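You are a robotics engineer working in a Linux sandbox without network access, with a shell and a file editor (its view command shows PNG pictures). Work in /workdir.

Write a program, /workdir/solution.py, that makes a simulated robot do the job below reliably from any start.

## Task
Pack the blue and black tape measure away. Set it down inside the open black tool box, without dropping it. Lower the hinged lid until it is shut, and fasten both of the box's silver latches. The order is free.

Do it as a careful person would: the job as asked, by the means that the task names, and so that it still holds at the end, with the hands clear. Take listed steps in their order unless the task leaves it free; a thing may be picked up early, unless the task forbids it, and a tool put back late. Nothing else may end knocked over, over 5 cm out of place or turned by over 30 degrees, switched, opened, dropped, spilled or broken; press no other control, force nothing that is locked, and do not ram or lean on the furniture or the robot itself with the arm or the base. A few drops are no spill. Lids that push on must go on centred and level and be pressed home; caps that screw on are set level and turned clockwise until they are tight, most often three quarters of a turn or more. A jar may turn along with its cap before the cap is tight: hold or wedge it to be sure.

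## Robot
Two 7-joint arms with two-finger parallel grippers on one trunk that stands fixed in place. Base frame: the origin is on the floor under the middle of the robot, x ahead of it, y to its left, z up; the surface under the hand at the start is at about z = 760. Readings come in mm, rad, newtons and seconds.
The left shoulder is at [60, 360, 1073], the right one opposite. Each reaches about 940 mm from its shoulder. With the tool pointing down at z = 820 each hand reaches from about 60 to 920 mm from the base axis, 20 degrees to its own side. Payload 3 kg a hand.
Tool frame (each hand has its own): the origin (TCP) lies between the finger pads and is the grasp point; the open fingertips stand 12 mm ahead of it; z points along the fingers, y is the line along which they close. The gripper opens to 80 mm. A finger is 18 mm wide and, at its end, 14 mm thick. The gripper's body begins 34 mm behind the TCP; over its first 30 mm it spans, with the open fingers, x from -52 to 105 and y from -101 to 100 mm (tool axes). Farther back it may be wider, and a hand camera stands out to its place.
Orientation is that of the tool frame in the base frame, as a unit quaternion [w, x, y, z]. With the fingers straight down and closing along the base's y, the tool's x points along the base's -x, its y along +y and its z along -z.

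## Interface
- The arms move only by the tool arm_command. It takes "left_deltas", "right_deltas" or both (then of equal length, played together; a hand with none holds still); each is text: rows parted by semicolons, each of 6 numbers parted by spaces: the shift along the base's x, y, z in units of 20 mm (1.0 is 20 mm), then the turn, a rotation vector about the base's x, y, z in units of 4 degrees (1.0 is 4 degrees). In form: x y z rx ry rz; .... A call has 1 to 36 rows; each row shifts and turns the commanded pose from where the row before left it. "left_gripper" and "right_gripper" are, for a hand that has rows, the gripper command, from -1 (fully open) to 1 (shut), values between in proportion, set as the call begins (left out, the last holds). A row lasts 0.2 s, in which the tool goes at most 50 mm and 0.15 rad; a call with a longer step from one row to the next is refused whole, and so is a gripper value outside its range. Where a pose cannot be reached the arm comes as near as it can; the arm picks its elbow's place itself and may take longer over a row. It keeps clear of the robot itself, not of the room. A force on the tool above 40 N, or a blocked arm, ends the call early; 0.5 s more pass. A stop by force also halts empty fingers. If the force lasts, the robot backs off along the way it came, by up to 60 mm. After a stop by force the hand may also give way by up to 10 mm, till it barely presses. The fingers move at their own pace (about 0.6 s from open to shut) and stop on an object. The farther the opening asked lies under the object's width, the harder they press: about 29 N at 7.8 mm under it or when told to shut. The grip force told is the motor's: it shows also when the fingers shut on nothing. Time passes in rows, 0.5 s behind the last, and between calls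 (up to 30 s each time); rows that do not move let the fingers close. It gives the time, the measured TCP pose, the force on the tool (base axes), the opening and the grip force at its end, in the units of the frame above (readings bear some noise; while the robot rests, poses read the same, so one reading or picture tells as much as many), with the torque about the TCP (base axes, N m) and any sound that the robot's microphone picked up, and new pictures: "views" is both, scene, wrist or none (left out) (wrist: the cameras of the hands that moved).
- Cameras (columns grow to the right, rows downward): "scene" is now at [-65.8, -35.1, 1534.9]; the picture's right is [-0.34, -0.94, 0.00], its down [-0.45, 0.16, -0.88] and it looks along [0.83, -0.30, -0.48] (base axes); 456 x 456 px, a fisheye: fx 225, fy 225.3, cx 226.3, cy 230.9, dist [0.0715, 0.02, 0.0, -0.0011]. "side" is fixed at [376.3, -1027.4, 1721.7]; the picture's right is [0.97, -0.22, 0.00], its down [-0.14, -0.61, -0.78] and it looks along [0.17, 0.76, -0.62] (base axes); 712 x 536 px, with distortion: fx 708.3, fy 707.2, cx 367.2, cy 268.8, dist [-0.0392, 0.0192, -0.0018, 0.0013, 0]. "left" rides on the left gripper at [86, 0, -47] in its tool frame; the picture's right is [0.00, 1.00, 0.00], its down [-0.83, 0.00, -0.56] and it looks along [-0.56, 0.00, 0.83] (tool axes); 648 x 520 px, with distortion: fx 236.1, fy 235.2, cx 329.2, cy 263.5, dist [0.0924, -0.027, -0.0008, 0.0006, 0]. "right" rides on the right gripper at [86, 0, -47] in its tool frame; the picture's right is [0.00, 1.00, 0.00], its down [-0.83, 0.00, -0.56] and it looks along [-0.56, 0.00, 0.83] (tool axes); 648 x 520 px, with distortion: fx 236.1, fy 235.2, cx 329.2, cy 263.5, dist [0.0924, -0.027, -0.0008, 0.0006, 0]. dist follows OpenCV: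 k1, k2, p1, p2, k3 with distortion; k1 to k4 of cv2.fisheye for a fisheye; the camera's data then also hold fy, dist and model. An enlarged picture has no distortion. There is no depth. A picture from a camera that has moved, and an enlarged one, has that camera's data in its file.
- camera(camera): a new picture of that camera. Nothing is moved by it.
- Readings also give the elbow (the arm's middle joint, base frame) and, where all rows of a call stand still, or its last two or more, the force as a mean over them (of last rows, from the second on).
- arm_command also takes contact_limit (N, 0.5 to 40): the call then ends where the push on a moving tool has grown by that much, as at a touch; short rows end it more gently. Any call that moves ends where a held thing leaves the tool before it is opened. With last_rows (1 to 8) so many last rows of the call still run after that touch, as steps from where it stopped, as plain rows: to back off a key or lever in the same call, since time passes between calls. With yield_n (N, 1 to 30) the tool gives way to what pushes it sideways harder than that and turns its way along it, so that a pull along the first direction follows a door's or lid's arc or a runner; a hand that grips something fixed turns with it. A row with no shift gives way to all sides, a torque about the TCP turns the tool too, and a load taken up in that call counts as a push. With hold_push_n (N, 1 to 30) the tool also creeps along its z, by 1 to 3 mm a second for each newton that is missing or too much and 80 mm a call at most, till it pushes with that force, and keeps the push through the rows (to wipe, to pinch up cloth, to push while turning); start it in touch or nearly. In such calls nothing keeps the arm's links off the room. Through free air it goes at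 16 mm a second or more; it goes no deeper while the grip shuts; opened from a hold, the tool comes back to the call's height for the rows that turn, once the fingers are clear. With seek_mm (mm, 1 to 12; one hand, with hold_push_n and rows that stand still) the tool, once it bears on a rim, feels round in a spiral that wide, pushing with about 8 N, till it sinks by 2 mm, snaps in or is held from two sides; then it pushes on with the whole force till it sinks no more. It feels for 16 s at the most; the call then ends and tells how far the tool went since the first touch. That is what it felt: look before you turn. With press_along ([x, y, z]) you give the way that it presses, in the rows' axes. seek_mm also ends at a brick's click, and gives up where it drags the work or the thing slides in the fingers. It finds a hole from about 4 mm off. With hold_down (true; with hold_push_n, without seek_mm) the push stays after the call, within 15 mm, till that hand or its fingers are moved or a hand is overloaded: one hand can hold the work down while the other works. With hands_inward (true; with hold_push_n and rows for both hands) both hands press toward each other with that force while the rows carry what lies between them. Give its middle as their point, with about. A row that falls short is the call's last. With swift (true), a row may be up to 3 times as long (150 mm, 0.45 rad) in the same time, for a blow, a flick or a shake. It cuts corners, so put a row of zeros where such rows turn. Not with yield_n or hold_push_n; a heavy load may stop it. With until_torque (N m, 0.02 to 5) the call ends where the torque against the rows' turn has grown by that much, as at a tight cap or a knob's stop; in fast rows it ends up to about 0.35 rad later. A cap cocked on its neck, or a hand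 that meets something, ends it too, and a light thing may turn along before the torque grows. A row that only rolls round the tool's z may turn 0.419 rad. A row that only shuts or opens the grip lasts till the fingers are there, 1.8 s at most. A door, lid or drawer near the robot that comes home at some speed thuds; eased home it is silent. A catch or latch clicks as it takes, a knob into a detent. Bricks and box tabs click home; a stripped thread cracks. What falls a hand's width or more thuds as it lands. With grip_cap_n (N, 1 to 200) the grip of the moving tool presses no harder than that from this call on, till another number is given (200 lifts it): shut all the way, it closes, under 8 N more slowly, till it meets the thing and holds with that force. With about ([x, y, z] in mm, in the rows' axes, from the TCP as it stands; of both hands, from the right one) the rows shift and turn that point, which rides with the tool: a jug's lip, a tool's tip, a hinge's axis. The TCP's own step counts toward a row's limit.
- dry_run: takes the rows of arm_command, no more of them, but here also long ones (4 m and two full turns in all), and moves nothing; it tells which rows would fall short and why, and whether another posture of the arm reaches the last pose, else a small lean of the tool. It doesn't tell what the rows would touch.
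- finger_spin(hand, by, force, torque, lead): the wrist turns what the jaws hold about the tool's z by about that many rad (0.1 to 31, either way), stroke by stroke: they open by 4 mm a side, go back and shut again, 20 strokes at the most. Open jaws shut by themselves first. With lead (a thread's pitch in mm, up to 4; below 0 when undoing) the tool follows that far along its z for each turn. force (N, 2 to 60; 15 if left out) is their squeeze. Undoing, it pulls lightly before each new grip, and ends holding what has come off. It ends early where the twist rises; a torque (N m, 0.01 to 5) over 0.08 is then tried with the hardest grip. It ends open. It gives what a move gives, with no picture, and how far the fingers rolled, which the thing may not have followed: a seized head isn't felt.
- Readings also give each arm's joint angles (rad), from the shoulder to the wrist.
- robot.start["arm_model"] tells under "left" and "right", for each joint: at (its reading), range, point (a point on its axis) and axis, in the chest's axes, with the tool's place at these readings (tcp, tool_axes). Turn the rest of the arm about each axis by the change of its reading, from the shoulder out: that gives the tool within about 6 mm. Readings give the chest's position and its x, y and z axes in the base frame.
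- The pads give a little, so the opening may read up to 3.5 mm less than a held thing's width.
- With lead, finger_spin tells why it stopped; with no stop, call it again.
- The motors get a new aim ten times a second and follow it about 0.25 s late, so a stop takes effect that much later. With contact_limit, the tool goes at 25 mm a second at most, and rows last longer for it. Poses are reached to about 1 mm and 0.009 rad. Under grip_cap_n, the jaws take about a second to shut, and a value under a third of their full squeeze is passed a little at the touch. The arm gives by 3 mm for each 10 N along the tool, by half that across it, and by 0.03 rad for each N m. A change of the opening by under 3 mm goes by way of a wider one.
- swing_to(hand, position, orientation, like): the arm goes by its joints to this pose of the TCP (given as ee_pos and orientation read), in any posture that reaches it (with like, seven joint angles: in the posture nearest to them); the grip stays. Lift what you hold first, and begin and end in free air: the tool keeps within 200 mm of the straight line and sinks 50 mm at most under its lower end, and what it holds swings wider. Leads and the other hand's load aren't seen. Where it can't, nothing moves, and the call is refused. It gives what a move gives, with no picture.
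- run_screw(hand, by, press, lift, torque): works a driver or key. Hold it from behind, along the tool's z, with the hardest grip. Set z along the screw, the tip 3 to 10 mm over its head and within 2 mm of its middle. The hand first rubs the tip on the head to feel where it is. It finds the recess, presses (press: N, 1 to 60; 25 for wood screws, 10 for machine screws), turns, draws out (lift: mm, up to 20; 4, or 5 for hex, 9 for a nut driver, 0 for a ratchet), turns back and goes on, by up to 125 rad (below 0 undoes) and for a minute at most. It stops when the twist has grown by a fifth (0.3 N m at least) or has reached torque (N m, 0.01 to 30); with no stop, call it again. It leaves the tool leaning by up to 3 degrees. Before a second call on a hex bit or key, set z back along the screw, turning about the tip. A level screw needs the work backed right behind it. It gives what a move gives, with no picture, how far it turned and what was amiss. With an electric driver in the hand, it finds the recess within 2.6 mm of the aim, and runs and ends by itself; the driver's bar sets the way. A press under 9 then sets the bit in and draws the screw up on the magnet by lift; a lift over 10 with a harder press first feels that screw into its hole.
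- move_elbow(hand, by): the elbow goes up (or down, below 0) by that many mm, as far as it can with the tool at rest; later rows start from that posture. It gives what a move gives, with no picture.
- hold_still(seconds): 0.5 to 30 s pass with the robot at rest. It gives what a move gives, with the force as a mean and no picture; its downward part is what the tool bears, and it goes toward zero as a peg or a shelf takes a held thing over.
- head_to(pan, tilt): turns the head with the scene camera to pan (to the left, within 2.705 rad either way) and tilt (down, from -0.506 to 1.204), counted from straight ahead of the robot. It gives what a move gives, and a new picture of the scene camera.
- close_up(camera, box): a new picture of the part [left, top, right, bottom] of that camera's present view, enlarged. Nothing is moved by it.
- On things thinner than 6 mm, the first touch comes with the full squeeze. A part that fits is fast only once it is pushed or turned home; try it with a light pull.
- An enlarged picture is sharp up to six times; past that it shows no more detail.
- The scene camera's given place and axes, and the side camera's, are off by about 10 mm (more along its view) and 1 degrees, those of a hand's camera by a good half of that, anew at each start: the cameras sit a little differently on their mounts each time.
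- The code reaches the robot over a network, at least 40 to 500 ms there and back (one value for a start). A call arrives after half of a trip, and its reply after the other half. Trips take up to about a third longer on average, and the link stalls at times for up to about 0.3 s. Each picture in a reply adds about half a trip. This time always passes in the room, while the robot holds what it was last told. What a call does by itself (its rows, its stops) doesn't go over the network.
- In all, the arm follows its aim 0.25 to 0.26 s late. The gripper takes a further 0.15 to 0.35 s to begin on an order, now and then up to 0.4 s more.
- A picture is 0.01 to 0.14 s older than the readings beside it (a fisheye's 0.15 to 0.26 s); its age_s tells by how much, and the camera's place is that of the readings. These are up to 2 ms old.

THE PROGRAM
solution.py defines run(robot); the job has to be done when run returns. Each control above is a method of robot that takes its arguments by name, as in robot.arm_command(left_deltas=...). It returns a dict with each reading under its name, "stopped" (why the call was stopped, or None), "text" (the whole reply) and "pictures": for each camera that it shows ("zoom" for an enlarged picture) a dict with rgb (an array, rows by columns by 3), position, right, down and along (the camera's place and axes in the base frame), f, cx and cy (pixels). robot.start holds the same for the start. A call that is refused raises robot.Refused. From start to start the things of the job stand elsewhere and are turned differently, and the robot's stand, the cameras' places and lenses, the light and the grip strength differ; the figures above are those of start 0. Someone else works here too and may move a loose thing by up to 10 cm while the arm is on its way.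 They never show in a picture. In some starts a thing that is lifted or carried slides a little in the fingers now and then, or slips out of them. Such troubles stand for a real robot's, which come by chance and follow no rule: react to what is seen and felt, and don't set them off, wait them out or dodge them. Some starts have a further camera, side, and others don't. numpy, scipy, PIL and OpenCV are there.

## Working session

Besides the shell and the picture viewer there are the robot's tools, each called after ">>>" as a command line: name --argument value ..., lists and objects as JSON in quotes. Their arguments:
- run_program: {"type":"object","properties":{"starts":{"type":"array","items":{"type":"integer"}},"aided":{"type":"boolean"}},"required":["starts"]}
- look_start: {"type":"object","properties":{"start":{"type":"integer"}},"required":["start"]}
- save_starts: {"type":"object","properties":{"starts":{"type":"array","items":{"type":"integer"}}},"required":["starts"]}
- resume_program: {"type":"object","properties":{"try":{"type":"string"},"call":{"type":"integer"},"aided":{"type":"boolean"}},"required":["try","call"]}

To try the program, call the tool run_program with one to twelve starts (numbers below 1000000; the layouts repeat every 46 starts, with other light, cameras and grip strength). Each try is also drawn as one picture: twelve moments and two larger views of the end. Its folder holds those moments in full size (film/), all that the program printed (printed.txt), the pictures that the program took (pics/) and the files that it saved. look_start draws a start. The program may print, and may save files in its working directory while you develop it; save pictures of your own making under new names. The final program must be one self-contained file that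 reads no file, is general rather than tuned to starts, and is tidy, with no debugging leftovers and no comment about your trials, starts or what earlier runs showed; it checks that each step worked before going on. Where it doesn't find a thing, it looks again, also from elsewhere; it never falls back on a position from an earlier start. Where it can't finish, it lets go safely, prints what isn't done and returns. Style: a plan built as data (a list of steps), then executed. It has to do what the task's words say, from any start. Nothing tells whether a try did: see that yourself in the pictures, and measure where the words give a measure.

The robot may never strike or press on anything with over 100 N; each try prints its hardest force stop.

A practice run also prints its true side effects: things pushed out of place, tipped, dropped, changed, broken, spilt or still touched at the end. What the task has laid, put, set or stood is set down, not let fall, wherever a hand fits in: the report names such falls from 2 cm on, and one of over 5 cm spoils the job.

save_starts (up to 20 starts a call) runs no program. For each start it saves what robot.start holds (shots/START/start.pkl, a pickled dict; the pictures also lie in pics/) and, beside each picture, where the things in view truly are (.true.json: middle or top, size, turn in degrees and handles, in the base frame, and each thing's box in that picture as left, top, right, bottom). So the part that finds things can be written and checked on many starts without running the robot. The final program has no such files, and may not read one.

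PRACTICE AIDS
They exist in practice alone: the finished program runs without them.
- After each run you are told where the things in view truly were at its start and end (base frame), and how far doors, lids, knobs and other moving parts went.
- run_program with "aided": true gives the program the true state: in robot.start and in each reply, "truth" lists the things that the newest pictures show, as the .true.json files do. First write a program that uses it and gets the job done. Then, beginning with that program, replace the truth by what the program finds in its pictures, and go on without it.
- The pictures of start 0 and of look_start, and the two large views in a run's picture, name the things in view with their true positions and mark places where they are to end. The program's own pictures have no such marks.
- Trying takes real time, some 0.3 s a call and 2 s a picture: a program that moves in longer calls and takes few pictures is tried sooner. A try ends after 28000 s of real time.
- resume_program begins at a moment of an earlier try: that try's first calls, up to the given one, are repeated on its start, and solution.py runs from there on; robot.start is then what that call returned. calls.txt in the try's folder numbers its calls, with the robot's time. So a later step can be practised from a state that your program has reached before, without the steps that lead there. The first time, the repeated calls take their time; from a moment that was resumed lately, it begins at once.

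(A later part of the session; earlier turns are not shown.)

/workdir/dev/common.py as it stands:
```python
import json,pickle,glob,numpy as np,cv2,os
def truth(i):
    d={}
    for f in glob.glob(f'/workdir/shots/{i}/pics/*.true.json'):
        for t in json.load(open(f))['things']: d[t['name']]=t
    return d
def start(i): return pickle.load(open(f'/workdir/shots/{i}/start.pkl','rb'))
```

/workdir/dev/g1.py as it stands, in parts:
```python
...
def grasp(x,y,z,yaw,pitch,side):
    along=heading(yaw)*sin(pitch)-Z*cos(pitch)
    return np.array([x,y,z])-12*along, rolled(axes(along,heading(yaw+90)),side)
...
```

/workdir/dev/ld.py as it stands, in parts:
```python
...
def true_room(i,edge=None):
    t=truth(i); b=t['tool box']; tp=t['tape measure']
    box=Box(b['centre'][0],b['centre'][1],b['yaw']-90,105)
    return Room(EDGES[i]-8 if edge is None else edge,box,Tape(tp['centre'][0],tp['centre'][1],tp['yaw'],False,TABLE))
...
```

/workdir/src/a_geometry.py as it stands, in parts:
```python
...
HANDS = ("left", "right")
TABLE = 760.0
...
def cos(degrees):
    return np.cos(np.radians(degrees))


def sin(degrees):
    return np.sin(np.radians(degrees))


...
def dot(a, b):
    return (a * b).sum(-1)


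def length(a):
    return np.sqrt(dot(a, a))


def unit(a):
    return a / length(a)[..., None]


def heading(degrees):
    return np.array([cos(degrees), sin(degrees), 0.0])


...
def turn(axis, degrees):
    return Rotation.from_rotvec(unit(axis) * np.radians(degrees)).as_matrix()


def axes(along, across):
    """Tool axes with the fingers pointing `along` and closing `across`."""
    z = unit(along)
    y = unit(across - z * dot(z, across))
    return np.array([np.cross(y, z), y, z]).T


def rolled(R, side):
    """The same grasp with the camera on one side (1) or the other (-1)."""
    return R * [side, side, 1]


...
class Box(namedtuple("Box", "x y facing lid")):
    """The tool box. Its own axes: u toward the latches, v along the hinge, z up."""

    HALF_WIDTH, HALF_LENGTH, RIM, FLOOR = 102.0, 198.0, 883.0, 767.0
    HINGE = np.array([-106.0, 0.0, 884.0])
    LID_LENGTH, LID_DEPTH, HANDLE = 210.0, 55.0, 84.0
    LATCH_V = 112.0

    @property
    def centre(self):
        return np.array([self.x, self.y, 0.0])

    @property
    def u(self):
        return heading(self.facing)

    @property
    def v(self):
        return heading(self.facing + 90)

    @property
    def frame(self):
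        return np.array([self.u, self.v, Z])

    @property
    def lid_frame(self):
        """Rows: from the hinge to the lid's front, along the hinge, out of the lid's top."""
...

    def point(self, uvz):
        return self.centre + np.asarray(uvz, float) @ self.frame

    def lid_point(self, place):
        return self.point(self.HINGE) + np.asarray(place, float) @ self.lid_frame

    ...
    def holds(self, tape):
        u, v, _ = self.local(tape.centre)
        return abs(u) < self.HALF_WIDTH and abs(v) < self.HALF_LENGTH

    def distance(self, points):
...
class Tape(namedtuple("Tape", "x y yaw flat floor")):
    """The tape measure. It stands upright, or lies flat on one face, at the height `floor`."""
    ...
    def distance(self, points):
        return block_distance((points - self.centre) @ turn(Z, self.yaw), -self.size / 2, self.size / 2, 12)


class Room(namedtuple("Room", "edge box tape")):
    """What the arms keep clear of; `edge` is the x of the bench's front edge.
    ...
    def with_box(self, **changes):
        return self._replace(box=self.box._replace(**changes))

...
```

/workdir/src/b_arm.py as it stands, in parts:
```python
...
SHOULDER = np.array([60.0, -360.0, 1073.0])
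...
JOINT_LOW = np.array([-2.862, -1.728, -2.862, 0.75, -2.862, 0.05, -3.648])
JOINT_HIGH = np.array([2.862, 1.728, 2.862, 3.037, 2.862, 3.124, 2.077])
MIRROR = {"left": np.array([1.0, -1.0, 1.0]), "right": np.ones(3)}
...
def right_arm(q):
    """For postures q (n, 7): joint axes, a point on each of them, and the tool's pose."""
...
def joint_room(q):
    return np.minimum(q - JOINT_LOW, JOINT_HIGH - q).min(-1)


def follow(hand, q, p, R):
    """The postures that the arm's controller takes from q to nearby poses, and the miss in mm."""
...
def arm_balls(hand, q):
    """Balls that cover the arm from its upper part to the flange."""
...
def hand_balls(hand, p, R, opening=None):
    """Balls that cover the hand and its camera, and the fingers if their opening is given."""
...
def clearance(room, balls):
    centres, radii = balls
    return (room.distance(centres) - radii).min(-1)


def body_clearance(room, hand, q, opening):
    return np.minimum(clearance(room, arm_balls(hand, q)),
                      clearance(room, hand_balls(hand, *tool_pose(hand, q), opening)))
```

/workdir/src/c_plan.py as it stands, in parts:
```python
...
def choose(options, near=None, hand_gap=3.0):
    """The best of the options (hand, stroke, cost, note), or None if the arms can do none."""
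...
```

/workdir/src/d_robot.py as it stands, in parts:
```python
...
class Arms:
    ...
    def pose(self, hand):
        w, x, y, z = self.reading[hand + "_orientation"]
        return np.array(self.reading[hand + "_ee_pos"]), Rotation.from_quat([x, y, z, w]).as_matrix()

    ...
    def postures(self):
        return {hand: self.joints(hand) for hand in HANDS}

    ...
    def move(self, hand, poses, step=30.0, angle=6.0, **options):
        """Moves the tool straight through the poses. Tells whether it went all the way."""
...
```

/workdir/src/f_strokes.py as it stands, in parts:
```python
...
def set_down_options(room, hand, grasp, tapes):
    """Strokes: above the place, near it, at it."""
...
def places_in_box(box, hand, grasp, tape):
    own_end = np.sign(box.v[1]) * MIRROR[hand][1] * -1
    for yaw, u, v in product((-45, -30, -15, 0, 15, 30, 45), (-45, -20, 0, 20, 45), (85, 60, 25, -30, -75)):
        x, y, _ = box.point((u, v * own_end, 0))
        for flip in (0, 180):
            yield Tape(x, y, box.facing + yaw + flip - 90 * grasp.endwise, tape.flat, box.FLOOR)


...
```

```bash
cd /workdir; cat > /tmp/a.py <<'E'
exec(open('/workdir/dev/ld.py').read())
tape=Tape(0,0,0,False,TABLE)
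def best(box):
    room=Room(box.x-130,box,None); o=None
    for g in GRASPS:
        if g.endwise or g.pitch==60: continue
        c=choose(set_down_options(room,'right',g,places_in_box(box,'right',g,tape)))
        if c and (o is None or c.score>o[0].score): o=(c,g)
    return '      --       ' if not o else f"{o[0].score:3.0f}({o[0].dbg[0]:2d},{o[0].dbg[1]:2d}) {o[1].pitch:2d}{'+-'[o[1].side<0]} "
for x in map(int,sys.argv[1:]):
  for f in (-40,-20,0,20):
    print(x,'%3d'%f,' '.join(best(Box(x,y,f,105)) for y in (-240,-160,-80,0,80,160,240)),flush=True)
E
export OMP_NUM_THREADS=1 OPENBLAS_NUM_THREADS=1; time (python3 /tmp/a.py 620 680 > /tmp/o1 &  python3 /tmp/a.py 740 > /tmp/o2; wait); cat /tmp/o1 /tmp/o2
```

```text
620 -40 154(18,60) 30+  155(18,60) 30+  155(18,59) 30+  156(18,60) 30+  156(18,60) 30+  153(18,59) 30+  137(17,44) 15+ 
620 -20 154(18,55) 30+  150(18,47) 30+  150(18,54) 30+  151(18,56) 30+  152(18,56) 30+  146(15,60) 30+  132(15,48) 30+ 
620   0 153(18,52) 30+  148(18,43) 30+  141(18,32) 30+  135(18,25) 30+  131(18,20) 30+  120(15,19) 30+   92(13,15) 30+ 
620  20 152(18,50) 30+  143(18,36) 30+  137(18,27) 30+  124(18,13) 30+        --              --              --       
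680 -40 151(18,58) 30+  154(18,60) 30+  155(18,60) 30+  156(18,59) 30+  154(18,60) 30+  143(18,39) 30+  126(13,33) 30+ 
680 -20 145(18,39) 30+  144(18,37) 30+  143(18,35) 30+  143(15,50) 30+  143(15,48) 30+  135(15,50) 30+  103(13,34) 30+ 
680   0 144(18,36) 30+  135(18,24) 30+  128(18,17) 30+  116(13,14) 30+   99( 4,20) 45-   65( 4,13) 45-        --       
680  20 143(18,35) 30+  136(18,25) 30+  125(18,14) 30+        --              --              --              --       
740 -40 148(18,50) 30+  150(18,54) 30+  152(18,57) 30+  150(15,60) 30+  146(15,53) 30+  132(13,39) 30+   79( 7,24) 15+ 
740 -20 130(18,20) 30+  129(18,19) 30+  130(18,19) 30+  130(15,30) 30+  126(13,30) 30+   85(13,24) 30+        --       
740   0 125(18,13) 30+  120(18, 9) 30+        --              --              --              --              --       
740  20 109(11,11) 15-        --              --              --              --              --              --       
real	9m34.110s
user	13m10.460s
sys	0m0.582s
```

```bash
cd /workdir; cat > src/c_plan.py <<'E'
# ---------------------------------------------------------------- stroke planning

# A stroke is a list of points. `opening` is None where the fingers are meant to touch something;
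# `room` is the room as it will be at that moment.
Point = namedtuple("Point", "p R opening room")
Choice = namedtuple("Choice", "score hand stroke posture note dbg")
HAND_GAP, ARM_GAP = 6.0, 14.0


def between(p0, R0, p1, R1, step, angle):
    """Evenly spaced poses after the first one up to the second."""
    spin = Rotation.from_matrix(R1 @ R0.T).as_rotvec()
    n = int(max(1, np.ceil(length(p1 - p0) / step), np.ceil(np.degrees(length(spin)) / angle)))
    shares = np.arange(1, n + 1)[:, None] / n
    return p0 + (p1 - p0) * shares, Rotation.from_rotvec(spin * shares).as_matrix() @ R0


def rate(hand, stroke, near=None):
    """Plays a stroke on the arm model. Gives the score and first posture of the best way, if any."""
    for point in (stroke[-1], stroke[0]):
        q = postures(hand, point.p, point.R, 20)
        if not len(q) or clearance(point.room, arm_balls(hand, q)).max() < ARM_GAP:
            return None
    gap, legs = np.inf, []
    for before, point in zip(stroke[:1] + stroke, stroke):
        legs.append(between(before.p, before.R, point.p, point.R, 35, 12))
        gap = min(gap, clearance(point.room, hand_balls(hand, *legs[-1], point.opening)).min())
        if gap < HAND_GAP:
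            return None
    begin, arm_gap, ease = q, np.full(len(q), 60.0), np.full(len(q), 0.4)
    for point, leg in zip(stroke, legs):
        for p, R in zip(*leg):
            q, miss = follow(hand, q, p[None], R[None])
            arm_gap = np.minimum(arm_gap, clearance(point.room, arm_balls(hand, q)))
            ease = np.minimum(ease, joint_room(q))
            good = (miss < 1) & (arm_gap > ARM_GAP) & (ease > 0.08)
            if not good.any():
                return None
            q, begin, arm_gap, ease = q[good], begin[good], arm_gap[good], ease[good]
    elbow_height = right_arm(begin)[1][:, 3, 2] - SHOULDER[2]
    score = (2 * min(gap, 20) + 8 * np.sqrt(arm_gap) + 80 * np.sqrt(ease) + np.minimum(elbow_height, 150) / 15
             - 2 * np.abs(begin[:, [0, 2, 4]]).sum(1))
    if near:
        score -= 2 * length(begin - near[hand])
    best = score.argmax()
    return score[best], begin[best], (round(gap), round(arm_gap[best]), float(round(ease[best], 2)))


def choose(options, near=None):
    """The best of the options (hand, stroke, cost, note), or None if the arms can do none."""
    best = None
    for hand, stroke, cost, note in options:
        rating = rate(hand, stroke, near)
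        if rating and (best is None or rating[0] - cost > best.score):
            best = Choice(rating[0] - cost, hand, stroke, rating[1], note, rating[2])
    return best


def route(hand, start, goal, room, opening, seed):
    """Postures to pass through, in straight joint moves, from one posture to another; or None."""
    def gaps(corners):
        shares = np.linspace(0, 1, 14)[:, None]
        q = corners[:, :-1, None] * (1 - shares) + corners[:, 1:, None] * shares
        return body_clearance(room, hand, q.reshape(-1, 7), opening).reshape(len(corners), -1)

    rng = np.random.default_rng(seed)
    corners = np.linspace(start, goal, 4)
    direct = gaps(corners[None])[0]
    ends = min(direct[0], direct[-1])
    if seed == 0 and direct.min() >= min(45, ends - 1):
        return [goal]
    corners[1:3] += 0.3 * min(seed, 2) * rng.normal(size=(2, 7))
    for spread in (0.5, 0.4, 0.3, 0.2, 0.12):
        tries = np.tile(corners, (70, 1, 1))
        tries[1:, 1:3] += spread * rng.normal(size=(69, 2, 7))
        tries[:, 1:3] = np.clip(tries[:, 1:3], JOINT_LOW + 0.1, JOINT_HIGH - 0.1)
        gap = gaps(tries)
        best = ((np.maximum(55 - gap, 0) ** 2).mean(1) / 20 + length(np.diff(tries, axis=1)).sum(1)).argmin()
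        corners = tries[best]
    return list(corners[1:]) if gap[best].min() >= min(20, ends - 4) else None


E
cat > src/f_strokes.py <<'E'
# ---------------------------------------------------------------- strokes with the tape measure

# `endwise`: the fingers close along the tape measure's length; `pitch`: the hand's lean in degrees.
Grasp = namedtuple("Grasp", "endwise pitch side")
GRASPS = [Grasp(*values) for values in product((False, True), (0, 15, 30, 45), (1, -1))]


def own_end(box, hand):
    """The sign of v at the end of the box that is on this hand's side."""
    return -np.sign(box.v[1]) * MIRROR[hand][1]


def held_width(tape, grasp):
    return 66.0 if tape.flat or grasp.endwise else 32.0


def grasp_pose(tape, grasp):
    yaw = tape.yaw + 90 * grasp.endwise
    along = heading(yaw) * sin(grasp.pitch) - Z * cos(grasp.pitch)
    back = 8 if held_width(tape, grasp) < 40 else 4
    return tape.centre - back * along, rolled(axes(along, heading(yaw + 90)), grasp.side)


def pick_options(room, hand, grasp):
    """Strokes: in sight of the tape measure, near it, at it, lifted."""
    tape, bare = room.tape, room._replace(tape=None)
    width = held_width(tape, grasp)
    for flip in (0, 180):
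        p, R = grasp_pose(tape._replace(yaw=tape.yaw + flip), grasp)
        stroke = [Point(p - 75 * R[:, 2] + 15 * Z, R, 80, room), Point(p - 45 * R[:, 2], R, 80, bare),
                  Point(p, R, 80, bare), Point(p + 110 * Z, R, width, bare)]
        yield hand, stroke, width / 2 + grasp.pitch / 10, grasp


def set_down_options(room, hand, grasp):
    """Strokes: above the box, just over its floor, on its floor."""
    box, bare = room.box, room._replace(tape=None)
    width = held_width(room.tape, grasp)
    release = min(width + 24, 80)
    across = np.arange(-50, 51, 10.0)[:, None] * box.u
    for yaw, flip, v in product((-45, -30, -15, 0, 15, 30, 45), (0, 180), (85, 65, 30, -40)):
        x, y, _ = box.point((0, v * own_end(box, hand), 0))
        tape = Tape(x, y, box.facing + yaw + flip - 90 * grasp.endwise, room.tape.flat, box.FLOOR)
        p, R = grasp_pose(tape, grasp)
        gaps = np.minimum(clearance(box, hand_balls(hand, p + across, R, release)), 18)
        if gaps.max() > HAND_GAP:
            shift = across[(gaps + across[:, 0] * -0.01).argmax()]
            p = p + shift
            stroke = [Point(p + 155 * Z, R, width, bare), Point(p + 25 * Z, R, width, bare), Point(p, R, release, bare)]
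            yield hand, stroke, 0, tape._replace(x=x + shift[0], y=y + shift[1])


def plan_packing(room, near=None):
    """A stroke that picks the tape measure up and one that sets it down in the box."""
    best = None
    picks = [choose(pick_options(room, hand, grasp), near) for hand in HANDS for grasp in GRASPS]
    for pick in sorted(filter(None, picks), key=lambda pick: -pick.score):
        if best and pick.score + 150 < best[0].score + best[1].score:
            break
        put = choose(set_down_options(room, pick.hand, pick.note))
        if put and (best is None or pick.score + put.score > best[0].score + best[1].score):
            best = pick, put
    return best


# ---------------------------------------------------------------- strokes at the lid

LID_BALANCE, LID_LOW = 78.0, 7.0


def pull_options(room):
    """Strokes that pinch the lid's side wall from the open side and pull the lid upright."""
    box = room.box
    for hand, e, pitch, side in product(HANDS, (170, 130), (10, 25, 40), (1, -1)):
        R = rolled(axes(-box.u * cos(pitch) - Z * sin(pitch), box.v), side)
        stroke = []
        for lid in np.linspace(box.lid, LID_BALANCE, 5):
            now = room.with_box(lid=lid)
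            stroke.append(Point(now.box.lid_point((e, 196 * own_end(box, hand), 4)), R, None, now))
        yield hand, [Point(stroke[0].p - 60 * R[:, 2], R, 50, room), *stroke,
                     Point(stroke[-1].p - 60 * R[:, 2], R, 50, now)], (170 - e) / 4, None


def fork_pose(box, e, end, yaw, side, dip, back=0):
    """The open hand astride the lid's side; as the lid comes down, it leans and draws out a little."""
    _, v, n = box.lid_frame
    tilt = np.interp(box.lid, (10, 45, 60), (22, 0, -dip))
    overlap = np.interp(box.lid, (10, 45, 60), (14, 20, 20 + 1.2 * dip))
    below = np.interp(box.lid, (10, 45), (5, 12))
    level = turn(n, yaw) @ v * -end
    R = rolled(axes(level * cos(tilt) - n * sin(tilt), n), side)
    lower_tip = box.lid_point((e, end * (200 - overlap), -below))
    return lower_tip + 40 * (n * cos(tilt) + level * sin(tilt)) - (12 + back) * R[:, 2], R


def fork_options(room):
    """Strokes that take the lid's side between the open fingers and carry it nearly shut."""
    box = room.box
    rooms = [room.with_box(lid=lid) for lid in np.linspace(box.lid, LID_LOW, int(box.lid / 7) + 2)]
    for hand, e, first, side, dip in product(HANDS, (180, 140), (-50, -35, -20, 0, 20, 35, 50), (1, -1), (0, 12)):
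        end = own_end(box, hand)
        entry = Point(*fork_pose(box, e, end, first, side, dip, 55 + dip), 80, room)
        if not rate(hand, [entry]):
            continue
        for last in (-20, 0, 20):
            stroke = [Point(*fork_pose(now.box, e, end, yaw, side, dip), None, now)
                      for now, yaw in zip(rooms, np.linspace(first, last, len(rooms)))]
            out = stroke[-1]._replace(p=stroke[-1].p + 45 * end * box.v - 15 * Z)
            yield hand, [entry, *stroke, out], 0.3 * abs(last) + 0.1 * abs(first) + 0.5 * dip + (180 - e) / 8, end


def plan_lowering(room, near=None):
    """The strokes that bring the lid down; if it leans too far away, it is first pulled upright."""
    fork = choose(fork_options(room), near)
    if fork or room.box.lid < LID_BALANCE + 8:
        return fork and [fork]
    fork = choose(fork_options(room.with_box(lid=LID_BALANCE + 3)))
    pull = fork and choose(pull_options(room), near)
    return pull and [pull, fork]


# ---------------------------------------------------------------- strokes at the latches

# The way (u, z) of the shut fingers' tip: under the latch, up with it, over its catch and back.
LATCH_WAY = [(215, 900), (190, 830), (150, 830), (150, 880), (140, 894), (113, 896), (165, 900), (190, 960)]
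FINGERTIP = np.array([(x, y, 12.0) for x in (-9, 9) for y in (-6, 6)])


def latch_options(room, end):
    box = room.box
    for hand, pitch, yaw, side in product(HANDS, (30, 42, 55), (-40, -20, 0, 20, 40), (1, -1)):
        R = rolled(axes(-heading(box.facing + yaw) * cos(pitch) - Z * sin(pitch), heading(box.facing + yaw + 90)), side)
        corners = FINGERTIP @ R.T
        tip = corners[(corners @ box.u).argmin()]
        tip = tip - box.v * dot(tip - corners.mean(0), box.v) / 2
        stroke = [Point(box.point((u, end * box.LATCH_V, z)) - tip, R, None, room) for u, z in LATCH_WAY]
        yield hand, stroke, abs(yaw) / 3, end


def plan_latching(room, ends, near=None):
    """A stroke for each of these latches."""
    plan = []
    for end in ends:
        plan.append(choose(latch_options(room, end), near))
        if not plan[-1]:
            return None
    return plan


# ---------------------------------------------------------------- strokes that slide the box

def stands_well(room):
    """Whether the box stands firmly on the bench and clear of the things on it."""
    box = room.box
    weight = box.point((-50 if box.lid > 45 else 0, 0, 0))
    corners = box.point([(u, v, TABLE + 20) for u in (-100, 100) for v in (-195, 195)])
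    return (weight[0] > room.edge + 40 and corners[:, 0].max() < room.edge + 292
            and -470 < corners[:, 1].min() and corners[:, 1].max() < 600
            and (room.tape is None or box.holds(room.tape) or box.distance(room.tape.centre) > 50))


def towings(room):
    """Ways to tow the open box by a point (u, v) of its rim, the short ones first: (point, boxes)."""
    shifts = sorted(product(range(-160, 161, 40), range(-120, 121, 40)), key=lambda shift: np.hypot(*shift))
    for shift, hold in product(shifts[5:], [(20, 197), (20, -197), (101, 0)]):
        box, arm = room.box, np.array([*hold, 0.0])
        trail = length(arm) + 120 ** 2 / length(arm)
        boxes, step = [box], np.array([*shift, 0.0]) / 6
        for _ in range(6):
            held = box.point(arm) + step
            swing = np.degrees(np.cross(unit(arm @ box.frame), step)[2] / trail)
            box = box._replace(facing=box.facing + swing)
            x, y, _ = held - arm @ box.frame
            box = box._replace(x=x, y=y)
            boxes.append(box)
        if all(stands_well(room._replace(box=box)) for box in boxes[2:]):
            yield hold, boxes


def slide_options(room, hold, boxes):
    """Strokes that pinch the box at `hold` (u, v, z), on its rim or handle, and slide it along."""
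    for hand, lean, side in product(HANDS, (-25, 0, 25), (1, -1)):
        stroke = []
        for box in boxes:
            across, along = (box.v, box.u) if hold[1] else (box.u, box.v)
            R = rolled(axes(along * sin(lean) - Z * cos(lean), across), side)
            stroke.append(Point(box.point(hold), R, None, room._replace(box=box)))
        first, last = (point._replace(p=point.p + 70 * Z, opening=60) for point in (stroke[0], stroke[-1]))
        yield hand, [first, *stroke, last], abs(lean) / 3, boxes[-1]
E
cat > /tmp/a.py <<'E'
exec(open('/workdir/dev/ld.py').read())
def make_room(room,planner):
    n=0
    for hold,boxes in towings(room):
        tow=choose(slide_options(room,(*hold,868),boxes))
        if tow:
            n+=1; pl=planner(room._replace(box=boxes[-1]))
            if pl: b=boxes[-1]; return room._replace(box=b),pl,f"[tow {n} {tow.hand[0]} {hold} d={b.x-room.box.x:.0f},{b.y-room.box.y:.0f},{b.facing-room.box.facing:.0f} {tow.dbg}]"
    return room,None,f'NO TOW {n}'
for i in map(int,sys.argv[1:]):
    t=time.time(); room=true_room(i); o=[]
    pl=plan_packing(room)
    if not pl: room,pl,s=make_room(room,plan_packing); o.append(s)
    if pl: a,b=pl; o.append(f"{a.hand[0]} {tuple(map(int,a.note))} {a.dbg}{b.dbg}")
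    o.append(f'{time.time()-t:.0f}s |'); t=time.time(); room=room._replace(tape=None)
    pl=plan_lowering(room)
    if not pl: room,pl,s=make_room(room,plan_lowering); o.append(s)
    if pl: o.append(' '.join(f"{c.hand[0]}{c.score:.0f}{c.dbg}" for c in pl))
    o.append(f'{time.time()-t:.0f}s |'); t=time.time(); room=room.with_box(lid=0)
    pl=plan_latching(room,(1,-1))
    if pl: o.append(' '.join(f"{c.hand[0]}{c.score:.0f}" for c in pl))
    print(i,'A' if abs(room.box.facing)<90 else 'F',' '.join(o),f'{time.time()-t:.0f}s'.replace(', ',','),flush=True)
E
export OMP_NUM_THREADS=1 OPENBLAS_NUM_THREADS=1; (timeout 560 python3 /tmp/a.py $(seq 0 2 45) > /tmp/o1 &  timeout 560 python3 /tmp/a.py $(seq 1 2 45) > /tmp/o2; wait); sort -n /tmp/o1 /tmp/o2 | sed 's/, /,/g'
```

```text
0 F r (0,15,1) (29,60,0.4)(18,49,0.34) 6s | r136(12,60,0.33) l134(12,60,0.4) 9s | l149 l146 4s
1 A r (0,30,1) (26,60,0.32)(21,20,0.4) 4s | l141(12,57,0.4) 15s | 0s
2 F l (1,0,1) (19,16,0.11)(15,60,0.4) 4s | l126(12,60,0.19) r126(12,60,0.3) 7s | l146 l137 3s
3 A [tow 2 r (20,-197) d=-11,40,-8 (6,58,0.31)] r (0,30,1) (26,60,0.31)(21,19,0.4) 9s | l138(12,60,0.4) 13s | 0s
4 F r (0,15,1) (29,60,0.4)(18,48,0.35) 6s | l135(12,60,0.4) 6s | r136 r107 2s
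5 F r (0,15,1) (15,60,0.31)(18,60,0.4) 4s | r120(12,60,0.28) 3s | l133 l132 3s
6 F r (0,0,1) (30,60,0.4)(16,60,0.4) 3s | l140(12,60,0.4) 8s | r133 r106 2s
7 A r (0,30,1) (26,60,0.4)(21,30,0.4) 4s | r136(12,60,0.4) 16s | 0s
8 F r (0,15,-1) (29,60,0.4)(11,59,0.35) 5s | r140(12,60,0.4) r134(12,60,0.4) 9s | l149 l139 4s
9 F r (0,0,1) (30,60,0.4)(15,60,0.4) 4s | r134(9,60,0.39) r135(12,60,0.4) 11s | l149 l146 4s
10 A [tow 7 l (101,0) d=-2,-47,-19 (19,29,0.34)] r (1,30,-1) (26,60,0.4)(9,18,0.4) 34s | l137(12,60,0.4) 15s | 0s
11 F r (0,0,1) (30,60,0.4)(16,60,0.4) 3s | r132(9,60,0.39) r141(12,60,0.4) 18s | r123 l122 2s
12 A [tow 4 l (20,197) d=-17,-74,-5 (19,31,0.4)] r (0,30,1) (26,60,0.4)(8,23,0.4) 21s | r136(12,60,0.4) 10s | 0s
13 F r (0,0,1) (30,60,0.4)(16,60,0.4) 3s | l141(12,60,0.4) 9s | r140 r104 2s
14 A [tow 8 l (101,0) d=1,-47,-19 (19,35,0.4)] r (0,30,-1) (29,60,0.4)(8,18,0.34) 37s | r136(12,60,0.4) 11s | 0s
15 A [tow 3 l (20,197) d=6,-32,-10 (19,26,0.4)] r (0,30,-1) (29,60,0.4)(8,18,0.4) 18s | r136(12,60,0.4) 11s | 0s
16 F r (1,15,1) (23,60,0.4)(19,60,0.4) 2s | r140(12,60,0.4) 8s | l94 l126 2s
17 F r (1,15,1) (26,60,0.32)(19,60,0.4) 2s | r133(9,60,0.4) r137(12,60,0.37) 14s | r147 l147 4s
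18 A NO TOW 0 10s | r138(12,60,0.4) 15s | 0s
19 F r (0,0,1) (30,60,0.4)(16,60,0.4) 3s | l113(12,60,0.18) 2s | r136 r118 3s
20 F r (0,0,1) (19,60,0.4)(16,60,0.4) 5s | l141(12,60,0.4) 10s | 0s
21 A NO TOW 13 61s | r134(12,60,0.39) 9s | 0s
22 F r (0,15,1) (29,60,0.4)(18,48,0.32) 5s | r139(12,60,0.38) r134(12,60,0.39) 6s | l152 l147 4s
23 A [tow 5 l (20,197) d=-8,-79,-2 (6,41,0.18)] r (0,30,-1) (29,60,0.4)(8,14,0.4) 27s | l140(12,60,0.4) 12s | 0s
24 F r (0,30,-1) (29,60,0.4)(8,16,0.09) 2s | l115(12,60,0.26) 2s | l153 l146 5s
25 F l (0,30,1) (26,60,0.23)(21,39,0.4) 5s | [tow 1 l (101,0) d=-40,-23,10 (19,60,0.4)] l127(9,60,0.39) l117(6,60,0.35) 4s | r152 l131 3s
26 A [tow 7 l (101,0) d=-2,-47,-19 (19,44,0.4)] r (0,30,-1) (29,60,0.4)(8,18,0.4) 30s | l137(12,60,0.4) 13s | 0s
27 A r (0,30,1) (26,56,0.39)(8,16,0.4) 5s | l137(12,60,0.4) 14s | 0s
28 A NO TOW 10 41s | r136(12,60,0.35) 12s | 0s
29 A r (0,30,-1) (29,60,0.4)(8,16,0.4) 6s | r143(12,60,0.4) 14s | 0s
30 A [tow 8 l (101,0) d=3,-47,-19 (19,21,0.19)] r (0,30,-1) (29,60,0.4)(8,18,0.22) 39s | r136(12,60,0.39) 10s | 0s
31 A [tow 1 l (20,197) d=10,-38,-9 (6,60,0.4)] r (0,30,-1) (12,60,0.4)(8,24,0.4) 6s | l138(12,60,0.4) 17s | 0s
32 F r (0,15,1) (29,60,0.4)(18,44,0.2) 5s | r135(12,60,0.33) 7s | l127 l130 2s
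33 A r (0,30,1) (26,60,0.31)(21,17,0.4) 2s | l138(12,60,0.4) 16s | 0s
34 F r (0,30,1) (23,60,0.4)(21,35,0.28) 1s | r133(9,60,0.4) r142(12,60,0.4) 12s | l126 r116 1s
35 F r (1,15,1) (15,60,0.4)(19,60,0.4) 4s | r136(12,60,0.4) 14s | 0s
36 F r (0,0,1) (30,60,0.4)(16,60,0.36) 4s | r135(12,60,0.4) 5s | 0s
37 F r (0,15,-1) (28,60,0.4)(12,54,0.4) 4s | r135(12,60,0.34) r131(12,60,0.37) 5s | r153 l147 5s
38 A r (0,30,-1) (29,60,0.4)(8,21,0.4) 3s | r138(12,60,0.4) 7s | 0s
39 F [tow 14 l (20,-197) d=6,79,2 (19,60,0.4)] r (0,15,1) (8,60,0.4)(18,60,0.4) 10s | r135(12,60,0.4) 6s | l137 l133 3s
40 A [tow 2 l (101,0) d=-39,-23,-10 (19,33,0.4)] r (0,30,1) (26,60,0.4)(8,19,0.4) 8s | l137(12,60,0.4) 10s | 0s
41 A r (0,30,1) (26,60,0.4)(21,36,0.4) 4s | r128(12,60,0.29) 7s | 0s
42 F r (0,15,1) (29,60,0.4)(18,49,0.39) 1s | r138(12,56,0.4) r136(12,60,0.4) 6s | l152 l147 3s
43 F r (0,0,1) (15,60,0.4)(16,60,0.4) 2s | l135(12,60,0.4) 5s | r147 r130 2s
44 A r (0,30,1) (26,60,0.4)(21,32,0.4) 3s | r136(12,60,0.4) 13s | 0s
45 F r (1,0,-1) (22,60,0.4)(15,60,0.4) 2s | r131(12,60,0.4) 3s | l123 l135 2s
```

```bash
cd /workdir; cat > /tmp/a.py <<'E'
exec(open('/workdir/dev/ld.py').read())
for i in (18,21,28,3,23,10):
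    room=true_room(i); b=room.box; print(i,room.edge,b,stands_well(room))
    for hold in [(u,s*197) for s in (1,-1) for u in (-30,20,60)]+[(101,v) for v in(-160,0,160)]:
        o=[]
        for hand in HANDS:
            for lean,side in product((-25,0,25),(1,-1)):
                across, along = (b.v, b.u) if hold[0]!=101 else (b.u, b.v)
                R = rolled(axes(along * sin(lean) - Z * cos(lean), across), side)
                p=b.point((*hold,868)); r=rate(hand,[Point(p+70*Z,R,60,room),Point(p,R,None,room)])
                if r: o.append(f"{hand[0]}{lean}{'+-'[side<0]}{r[2][:2]}")
        print('  ',hold,' '.join(o).replace(', ',','))
E
python3 /tmp/a.py | cut -c1-200
```

```text
18 581 Box(x=742.0, y=37.0, facing=-7.0, lid=105) True
   (-30, 197) 
   (20, 197) 
   (60, 197) 
   (-30, -197) 
   (20, -197) 
   (60, -197) r0+(19,36) r0-(19,31)
   (101, -160) r25+(13,58) r25-(14,60)
   (101, 0) 
   (101, 160) 
21 591 Box(x=753.0, y=239.0, facing=1.0, lid=105) True
   (-30, 197) 
   (20, 197) l0+(19,31) l0-(19,15)
   (60, 197) l0+(19,20) l0-(19,20)
   (-30, -197) 
   (20, -197) 
   (60, -197) 
   (101, -160) 
   (101, 0) 
   (101, 160) 
28 573 Box(x=737.0, y=204.0, facing=0.0, lid=105) True
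   (-30, 197) 
   (20, 197) l0+(19,31) l0-(19,17)
   (60, 197) l0+(19,27) l0-(19,27)
   (-30, -197) 
   (20, -197) 
   (60, -197) 
   (101, -160) 
   (101, 0) 
   (101, 160) 
3 563 Box(x=703.0, y=10.0, facing=-2.0, lid=105) True
   (-30, 197) 
   (20, 197) l-25-(6,43)
   (60, 197) l0+(19,23) l0-(19,24)
   (-30, -197) 
   (20, -197) r-25-(6,58)
   (60, -197) r0+(19,28) r0-(19,27)
   (101, -160) r0+(19,30) r0-(19,30) r25+(13,60) r25-(14,60)
   (101, 0) 
   (101, 160) l-25+(14,54) l-25-(13,53) l0+(19,23) l0-(19,18)
23 565 Box(x=711.0, y=110.0, facing=-1.0, lid=105) True
   (-30, 197) 
   (20, 197) l-25-(6,46) l0+(19,19) l0-(19,19)
   (60, 197) l0+(19,32) l0-(19,31)
   (-30, -197) 
   (20, -197) 
   (60, -197) r0+(19,19) r0-(19,19)
   (101, -160) r25+(13,55) r25-(14,56)
   (101, 0) 
   (101, 160) l-25+(14,54) l-25-(13,53) l0+(19,26) l0-(19,26)
10 571 Box(x=685.0, y=157.0, facing=13.0, lid=105) True
   (-30, 197) 
   (20, 197) l-25-(6,60) l0+(19,16) l0-(19,18)
   (60, 197) l-25+(10,60) l-25-(14,60) l0+(19,40) l0-(19,40)
   (-30, -197) 
   (20, -197) 
   (60, -197) 
   (101, -160) 
   (101, 0) l0+(19,42) l0-(19,32)
   (101, 160) l-25+(14,60) l-25-(13,60) l0+(19,57) l0-(19,54)
```

```bash
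cd /workdir; python3 - <<'E'
s=open('src/f_strokes.py').read()
i=s.index('# ---------------------------------------------------------------- strokes that slide the box')
s=s[:i]+'''# ---------------------------------------------------------------- strokes that slide the box

GOOD_SCORE = 130


def stands_well(room):
    """Whether the box stands firmly on the bench and clear of the things on it."""
    box = room.box
    corners = box.point([(u, v, TABLE) for u in (-90, 90) for v in (-186, 186)])
    return (box.weight[0] > room.edge + (25 if box.lid > 45 else 50) and corners[:, 0].max() < room.edge + 290
            and corners[:, 1].min() > -470 and corners[:, 1].max() < 600
            and (room.tape is None or box.holds(room.tape) or box.distance(room.tape.centre) > 45))


def hold(box):
    """Where the box is taken to slide it: the point, and the ways that the fingers point and close.

    That is its handle, or its front wall while the open lid turns the handle away from the robot.
    """
    e, _, n = box.lid_frame
    if box.lid > 45 and box.u[0] < 0:
        return box.point((100, 0, 868)), -Z, box.u
    return box.lid_point((106, 0, 74)), -n, e


def slide_options(room, boxes):
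    """Strokes that take hold of the box, slide it through the given poses and come away."""
    for hand, lean, side in product(HANDS, (-45, -25, 0, 25, 45), (1, -1)):
        stroke = []
        for box in boxes:
            p, along, across = hold(box)
            R = rolled(axes(along * cos(lean) + box.v * sin(lean), across), side)
            stroke.append(Point(p, R, None, room._replace(box=box)))
        first, last = (point._replace(p=point.p - 65 * point.R[:, 2], opening=70) for point in (stroke[0], stroke[-1]))
        yield hand, [first, *stroke, last], abs(lean) / 2, boxes[-1]


def towed(box, shift):
    """The poses that the open box takes as it trails behind its hold, which is moved by `shift`."""
    boxes = [box]
    for _ in range(6):
        held = hold(box)[0] + shift / 6
        arm = (held - box.weight) * (1, 1, 0)
        swing = np.cross(arm, shift / 6)[2] / (dot(arm, arm) + box.SPREAD ** 2)
        box = box._replace(facing=box.facing + np.degrees(swing))
        dx, dy, _ = held - hold(box)[0]
        box = box._replace(x=box.x + dx, y=box.y + dy)
        boxes.append(box)
    return boxes


def plan_towing(room, planner, near=None):
    """A short tow of the open box after which `planner` finds a plan."""
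    best, best_score = None, -np.inf
    shifts = np.array([(x, y, 0.0) for x in range(-100, 61, 20) for y in range(-160, 161, 40)])
    tried = [room.box]
    for shift in sorted(shifts, key=length):
        boxes = towed(room.box, shift)
        after = room._replace(box=boxes[-1])
        if min(box.apart(after.box) for box in tried) < 35 or not stands_well(after):
            continue
        tried.append(after.box)
        tow = choose(slide_options(room, boxes), near)
        plan = tow and planner(after)
        if plan and min(choice.score for choice in plan) > best_score:
            best, best_score = tow, min(choice.score for choice in plan)
            if best_score > GOOD_SCORE:
                break
    return best


def swivelled(box, x, y, angle):
    """The poses of the shut box as it is drawn to (x, y) and then turned about its handle."""
    count = int(abs(angle) / 15) + 2
    return [box] + [box._replace(x=x, y=y, facing=box.facing + turned) for turned in np.linspace(0, angle, count)]


def plan_presenting(room, ends, near=None):
    """A slide of the shut box by its handle that brings its latches within easy reach."""
    box, best, best_score = room.box, None, -np.inf
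    moves = product((0, 30, -30, 60, -60, 90, -90, 120, -120, 150, -150), (0, -60, 60), (0, 1))
    for angle, dy, forth in sorted(moves, key=lambda move: abs(move[0]) + abs(move[1]) / 2):
        x = room.edge + 70 if forth else box.x + 45
        boxes = swivelled(box, x, box.y + dy, angle)
        if boxes[-1].u[0] > 0.3 or not all(stands_well(room._replace(box=box)) for box in boxes[1:]):
            continue
        slide = choose(slide_options(room, boxes), near)
        plan = slide and plan_latching(room._replace(box=boxes[-1]), ends)
        if plan and min(choice.score for choice in [slide, *plan]) > best_score:
            best, best_score = slide, min(choice.score for choice in [slide, *plan])
            if best_score > GOOD_SCORE:
                break
    return best


'''
s=s.replace("yield hand, stroke, width / 2 + grasp.pitch / 10, grasp","yield hand, stroke, (width - 32) / 2 + grasp.pitch / 10, grasp")
open('src/f_strokes.py','w').write(s)
s=open('src/a_geometry.py').read()
s=s.replace('''    LATCH_V = 112.0
''','''    LATCH_V = 112.0
    SPREAD = 110.0  # mean distance of the friction under the box from its weight
''')
s=s.replace('''    def point(self, uvz):''','''    @property
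    def weight(self):
        """The point under its centre of mass, which the open lid draws toward the hinge."""
        return self.point((-70 if self.lid > 45 else 0, 0, TABLE))

    def apart(self, other):
        """How far its corners lie at most from those of another pose."""
        corners = [(u, v, 0) for u in (-100, 100) for v in (-200, 200)]
        return length(self.point(corners) - other.point(corners)).max()

    def point(self, uvz):''')
open('src/a_geometry.py','w').write(s)
E
cat > /tmp/a.py <<'E'
exec(open('/workdir/dev/ld.py').read())
def d(room,c): b=c.note; return f"[{c.hand[0]} d={b.x-room.box.x:.0f},{b.y-room.box.y:.0f},{b.facing-room.box.facing:.0f} {c.score:.0f}{c.dbg}]"
for i in map(int,sys.argv[1:]):
    t=time.time(); room=true_room(i); o=[]
    pl=plan_packing(room)
    if not pl:
        c=plan_towing(room,plan_packing); o.append(d(room,c) if c else 'NOTOW')
        if c: room=room._replace(box=c.note); pl=plan_packing(room)
    if pl: a,b=pl; o.append(f"{a.hand[0]} {tuple(map(int,a.note))} {a.dbg}{b.dbg}")
    o.append(f'{time.time()-t:.0f}s |'); t=time.time(); room=room._replace(tape=None)
    pl=plan_lowering(room)
    if not pl:
        c=plan_towing(room,plan_lowering); o.append(d(room,c) if c else 'NOTOW')
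        if c: room=room._replace(box=c.note); pl=plan_lowering(room)
    if pl: o.append(' '.join(f"{c.hand[0]}{c.score:.0f}" for c in pl))
    o.append(f'{time.time()-t:.0f}s |'); t=time.time(); room=room.with_box(lid=0)
    pl=plan_latching(room,(1,-1))
    if not pl:
        c=plan_presenting(room,(1,-1)); o.append(d(room,c) if c else 'NOSLIDE')
        if c: room=room._replace(box=c.note); pl=plan_latching(room,(1,-1))
    if pl: o.append(' '.join(f"{c.hand[0]}{c.score:.0f}" for c in pl))
    print(i,'A' if abs(true_room(i).box.facing)<90 else 'F',' '.join(o),f'{time.time()-t:.0f}s'.replace(', ',','),flush=True)
E
export OMP_NUM_THREADS=1 OPENBLAS_NUM_THREADS=1; (timeout 570 python3 /tmp/a.py 18 21 25 39 20 35 10 3 7 38 > /tmp/o1 &  timeout 570 python3 /tmp/a.py 28 36 12 14 23 26 31 44 > /tmp/o2; wait); sort -n /tmp/o1 /tmp/o2 | sed 's/, /,/g'
```

```text
3 A NOTOW 2s | l139 14s | [r d=-70,0,90 159(24,60,0.4)] l154 l157 5s
7 A r (0,30,1) (26,60,0.4)(21,30,0.4) 5s | r136 15s | [r d=-25,0,90 159(24,60,0.4)] l148 l157 4s
10 A NOTOW 5s | l138 12s | [l d=-44,0,60 159(24,60,0.4)] l157 l133 4s
12 A [l d=-66,62,-31 115(24,39,0.1)] r (0,15,1) (29,60,0.4)(7,41,0.4) 32s | r143 r96 3s | [l d=-19,0,-60 161(24,60,0.4)] r153 l150 5s
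14 A [l d=-12,17,-29 66(9,37,0.08)] r (0,30,1) (26,60,0.4)(8,24,0.31) 19s | r115 5s | [l d=-41,0,-60 161(24,60,0.4)] r136 r155 3s
18 A [l d=-26,10,-9 84(9,24,0.26)] r (0,30,1) (26,60,0.4)(21,22,0.4) 9s | r134 7s | [l d=-65,0,-60 159(24,60,0.4)] r143 r156 3s
20 F r (0,0,1) (19,60,0.4)(16,60,0.4) 3s | l141 8s | [l d=-25,0,60 158(24,60,0.4)] r143 r135 14s
21 A [l d=-53,44,-34 102(9,60,0.21)] r (0,30,1) (23,60,0.4)(8,30,0.11) 35s | r113 r97 4s | [l d=-39,0,-60 161(24,60,0.4)] r135 l149 3s
23 A NOTOW 5s | r138 9s | [l d=-76,0,90 159(24,60,0.4)] l157 l157 4s
25 F l (0,30,1) (26,60,0.23)(21,39,0.4) 3s | [l d=-42,-50,17 158(19,60,0.4)] l131 l136 29s | l153 l140 2s
26 A NOTOW 4s | l140 12s | [l d=-39,0,90 159(24,60,0.4)] l157 l156 9s
28 A [l d=-42,28,-27 99(9,60,0.17)] r (0,30,1) (26,60,0.4)(8,24,0.4) 22s | r94 6s | [l d=-52,0,-60 160(24,60,0.4)] r140 r148 5s
31 A NOTOW 4s | r139 12s | [r d=-22,0,90 158(24,60,0.4)] l154 l157 5s
35 F r (1,15,1) (15,60,0.4)(19,60,0.4) 3s | r136 11s | [r d=-11,0,60 159(24,60,0.4)] r148 r136 21s
36 F r (0,0,1) (30,60,0.4)(16,60,0.36) 4s | r135 4s | [l d=-8,0,60 159(24,60,0.4)] r139 r141 21s
38 A r (0,30,-1) (29,60,0.4)(8,21,0.4) 4s | r138 10s | [r d=-45,0,90 160(24,60,0.4)] l156 l142 3s
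39 F [l d=-91,93,-17 157(19,59,0.4)] r (0,30,1) (26,33,0.37)(21,26,0.4) 10s | r133 4s | [l d=45,0,-30 159(24,60,0.4)] l140 l155 15s
44 A r (0,30,1) (26,60,0.4)(21,32,0.4) 3s | r136 12s | [r d=-41,0,-60 159(24,60,0.4)] r135 r157 3s
```

```bash
cd /workdir; python3 - <<'E'
s=open('src/f_strokes.py').read()
i=s.index('def hold(box):'); j=s.index('def swivelled')
s=s[:i]+'''def hold(box, spot):
    """Where to pinch the box, and how the fingers point and close there: at its handle or a wall."""
    e, _, n = box.lid_frame
    if spot == HANDLE:
        return box.lid_point((106, 0, 74)), -n, e
    return box.point((*spot, 868)), -Z, box.v if abs(spot[1]) > 180 else box.u


def slide_options(room, spot, boxes):
    """Strokes that take hold of the box, slide it through the given poses and come away."""
    for hand, lean, side in product(HANDS, (-45, -25, 0, 25, 45), (1, -1)):
        stroke = []
        for box in boxes:
            p, along, across = hold(box, spot)
            stroke.append(Point(p, rolled(axes(turn(across, lean) @ along, across), side), None, room._replace(box=box)))
        first, last = (point._replace(p=point.p - 65 * point.R[:, 2], opening=70) for point in (stroke[0], stroke[-1]))
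        yield hand, [first, *stroke, last], abs(lean) / 3, (spot, boxes[-1])


def towed(box, spot, shift):
    """The poses that the open box takes as it trails behind a spot that is moved by `shift`."""
    boxes = [box]
    for _ in range(4):
        held = hold(box, spot)[0] + shift / 4
        arm = (held - shift / 8 - box.weight) * (1, 1, 0)
        swing = np.cross(arm, shift / 4)[2] / (dot(arm, arm) + box.SPREAD ** 2)
        box = box._replace(facing=box.facing + np.degrees(swing))
        dx, dy, _ = held - hold(box, spot)[0]
        box = box._replace(x=box.x + dx, y=box.y + dy)
        boxes.append(box)
    return boxes


def best_slide(room, slides, planner, near):
    """Of the slides (spot, boxes), the first after which `planner` finds a good plan, else the best."""
    best, best_score, tried = None, -np.inf, [room.box]
    for spot, boxes in slides:
        if min(box.apart(boxes[-1]) for box in tried) < 35:
            continue
        if not all(stands_well(room._replace(box=box)) for box in boxes[2:]):
            continue
        slide = choose(slide_options(room, spot, boxes), near)
        if not slide:
            continue
        tried.append(boxes[-1])
        plan = planner(room._replace(box=boxes[-1]))
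        score = min(choice.score for choice in plan) if plan else -np.inf
        if score > best_score:
            best, best_score = slide, score
        if best_score > GOOD_SCORE - len(tried):
            break
    return best


def plan_towing(room, planner, near=None):
    """A short tow of the open box that makes room for what `planner` plans."""
    shifts = sorted((np.array([x, y, 0.0]) for x in range(-150, 151, 30) for y in range(-120, 121, 40)), key=length)
    spots = [spot for spot in HOLDS if choose(slide_options(room, spot, [room.box]))]
    return best_slide(room, ((spot, towed(room.box, spot, shift)) for shift in shifts for spot in spots), planner, near)


def swivelled(box, x, y, angle):
    """The poses of the shut box as it is drawn to (x, y) and then turned about its handle."""
    turns = np.linspace(0, angle, int(abs(angle) / 15) + 2)
    return [box] + [box._replace(x=x, y=y, facing=box.facing + turned) for turned in turns]


def plan_swivelling(room, planner, near=None):
    """A slide of the shut box by its handle that makes room for what `planner` plans."""
    box = room.box
    moves = product((0, 30, -30, 60, -60, 90, -90, 120, -120, 150, -150), (0, -60, 60), (room.edge + 70, box.x + 50))
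    moves = sorted(moves, key=lambda move: abs(move[0]) + abs(move[1]) / 2)
    slides = ((HANDLE, swivelled(box, x, box.y + dy, angle)) for angle, dy, x in moves if cos(box.facing + angle) < 0.3)
    return best_slide(room, slides, planner, near)


'''
s=s.replace("GOOD_SCORE = 130\n","HANDLE = \"handle\"\nHOLDS = [(50, 196), (50, -196), (100, 0), (100, 160), (100, -160), HANDLE]\nGOOD_SCORE = 130\n")
open('src/f_strokes.py','w').write(s)
s=open('/tmp/a.py').read()
s=s.replace("b=c.note;","b=c.note[1];").replace("box=c.note)","box=c.note[1])").replace("plan_presenting(room,(1,-1))","plan_swivelling(room,lambda r:plan_latching(r,(1,-1)))").replace('{c.hand[0]} d=','{c.hand[0]} {c.note[0]} d=')
open('dev/p1.py','w').write(s)
E
export OMP_NUM_THREADS=1 OPENBLAS_NUM_THREADS=1; (timeout 570 python3 dev/p1.py 18 21 25 39 10 3 15 40 > /tmp/o1 &  timeout 570 python3 dev/p1.py 28 12 14 23 26 31 30 > /tmp/o2; wait); sort -n /tmp/o1 /tmp/o2 | sed 's/, /,/g'
```

```text
3 A [r (100,-160) d=-17,7,-4 139(19,30,0.37)] r (0,30,1) (9,60,0.31)(21,15,0.4) 9s | l142 7s | [r handle d=-53,0,90 158(24,60,0.4)] l156 l156 2s
10 A [l (100,0) d=1,-71,-28 120(19,20,0.21)] r (1,30,1) (22,60,0.4)(21,27,0.4) 61s | r132 7s | [l handle d=-45,0,-60 159(24,60,0.4)] r143 r156 2s
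12 A [l (50,196) d=-37,-58,-12 137(19,27,0.4)] r (0,30,1) (26,60,0.4)(21,38,0.32) 35s | r120 6s | [l handle d=-48,0,-60 160(24,60,0.4)] r144 r155 3s
14 A [l (100,0) d=5,-72,-28 136(19,28,0.33)] r (0,30,-1) (29,60,0.4)(8,46,0.36) 60s | r120 6s | [l handle d=-58,0,-60 159(24,60,0.4)] r142 r155 3s
15 A [r (100,-160) d=-16,-22,-14 116(13,60,0.15)] r (0,30,-1) (29,60,0.4)(8,44,0.4) 34s | r128 7s | [l handle d=-26,0,-60 160(24,60,0.4)] r131 r156 3s
18 A [r (50,-196) d=-29,42,-9 134(19,33,0.4)] r (0,30,1) (26,60,0.4)(21,21,0.38) 16s | r131 6s | [l handle d=-62,0,-60 160(24,60,0.4)] r143 r156 2s
21 A [l (50,196) d=-51,-100,-15 136(19,23,0.4)] r (0,30,-1) (29,60,0.4)(8,40,0.33) 39s | r136 6s | [l handle d=-41,-60,-60 159(24,60,0.4)] r135 r156 4s
23 A [r (100,-160) d=-33,13,-9 125(13,56,0.27)] r (0,30,1) (26,58,0.4)(21,19,0.37) 36s | r132 7s | [l handle d=-43,0,90 158(24,60,0.4)] l157 l151 2s
25 F l (0,30,1) (26,60,0.23)(21,39,0.4) 3s | [l (100,160) d=-43,-14,-7 158(19,59,0.4)] l136 r131 19s | l134 l143 2s
26 A [l (100,0) d=1,-71,-28 149(19,41,0.4)] r (0,30,1) (26,60,0.4)(21,27,0.31) 52s | r127 7s | [l handle d=-40,0,-60 159(24,60,0.4)] r142 r156 3s
28 A [l (50,196) d=-52,-99,-16 141(19,29,0.4)] r (0,30,1) (26,60,0.4)(21,30,0.4) 38s | r129 7s | [l handle d=-42,0,-60 159(24,60,0.4)] r143 r156 2s
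30 A [l (50,196) d=-19,-65,-14 145(19,37,0.4)] r (0,30,-1) (29,60,0.4)(8,19,0.39) 77s | r137 7s | [l handle d=-38,0,90 159(24,60,0.4)] l157 l139 3s
31 A [l (50,196) d=10,-27,-15 136(19,22,0.4)] r (0,30,1) (12,60,0.36)(21,22,0.4) 24s | l143 13s | [r handle d=-32,0,90 158(24,60,0.4)] l157 l155 4s
39 F [l (50,-196) d=-42,81,5 159(19,60,0.4)] r (0,15,1) (11,60,0.4)(18,60,0.4) 20s | r140 5s | l84 l123 1s
40 A [l (100,0) d=4,-48,-19 124(19,23,0.23)] r (0,30,-1) (29,60,0.4)(8,24,0.4) 61s | r134 8s | [l handle d=-67,0,-60 160(24,60,0.4)] r140 r156 3s
```

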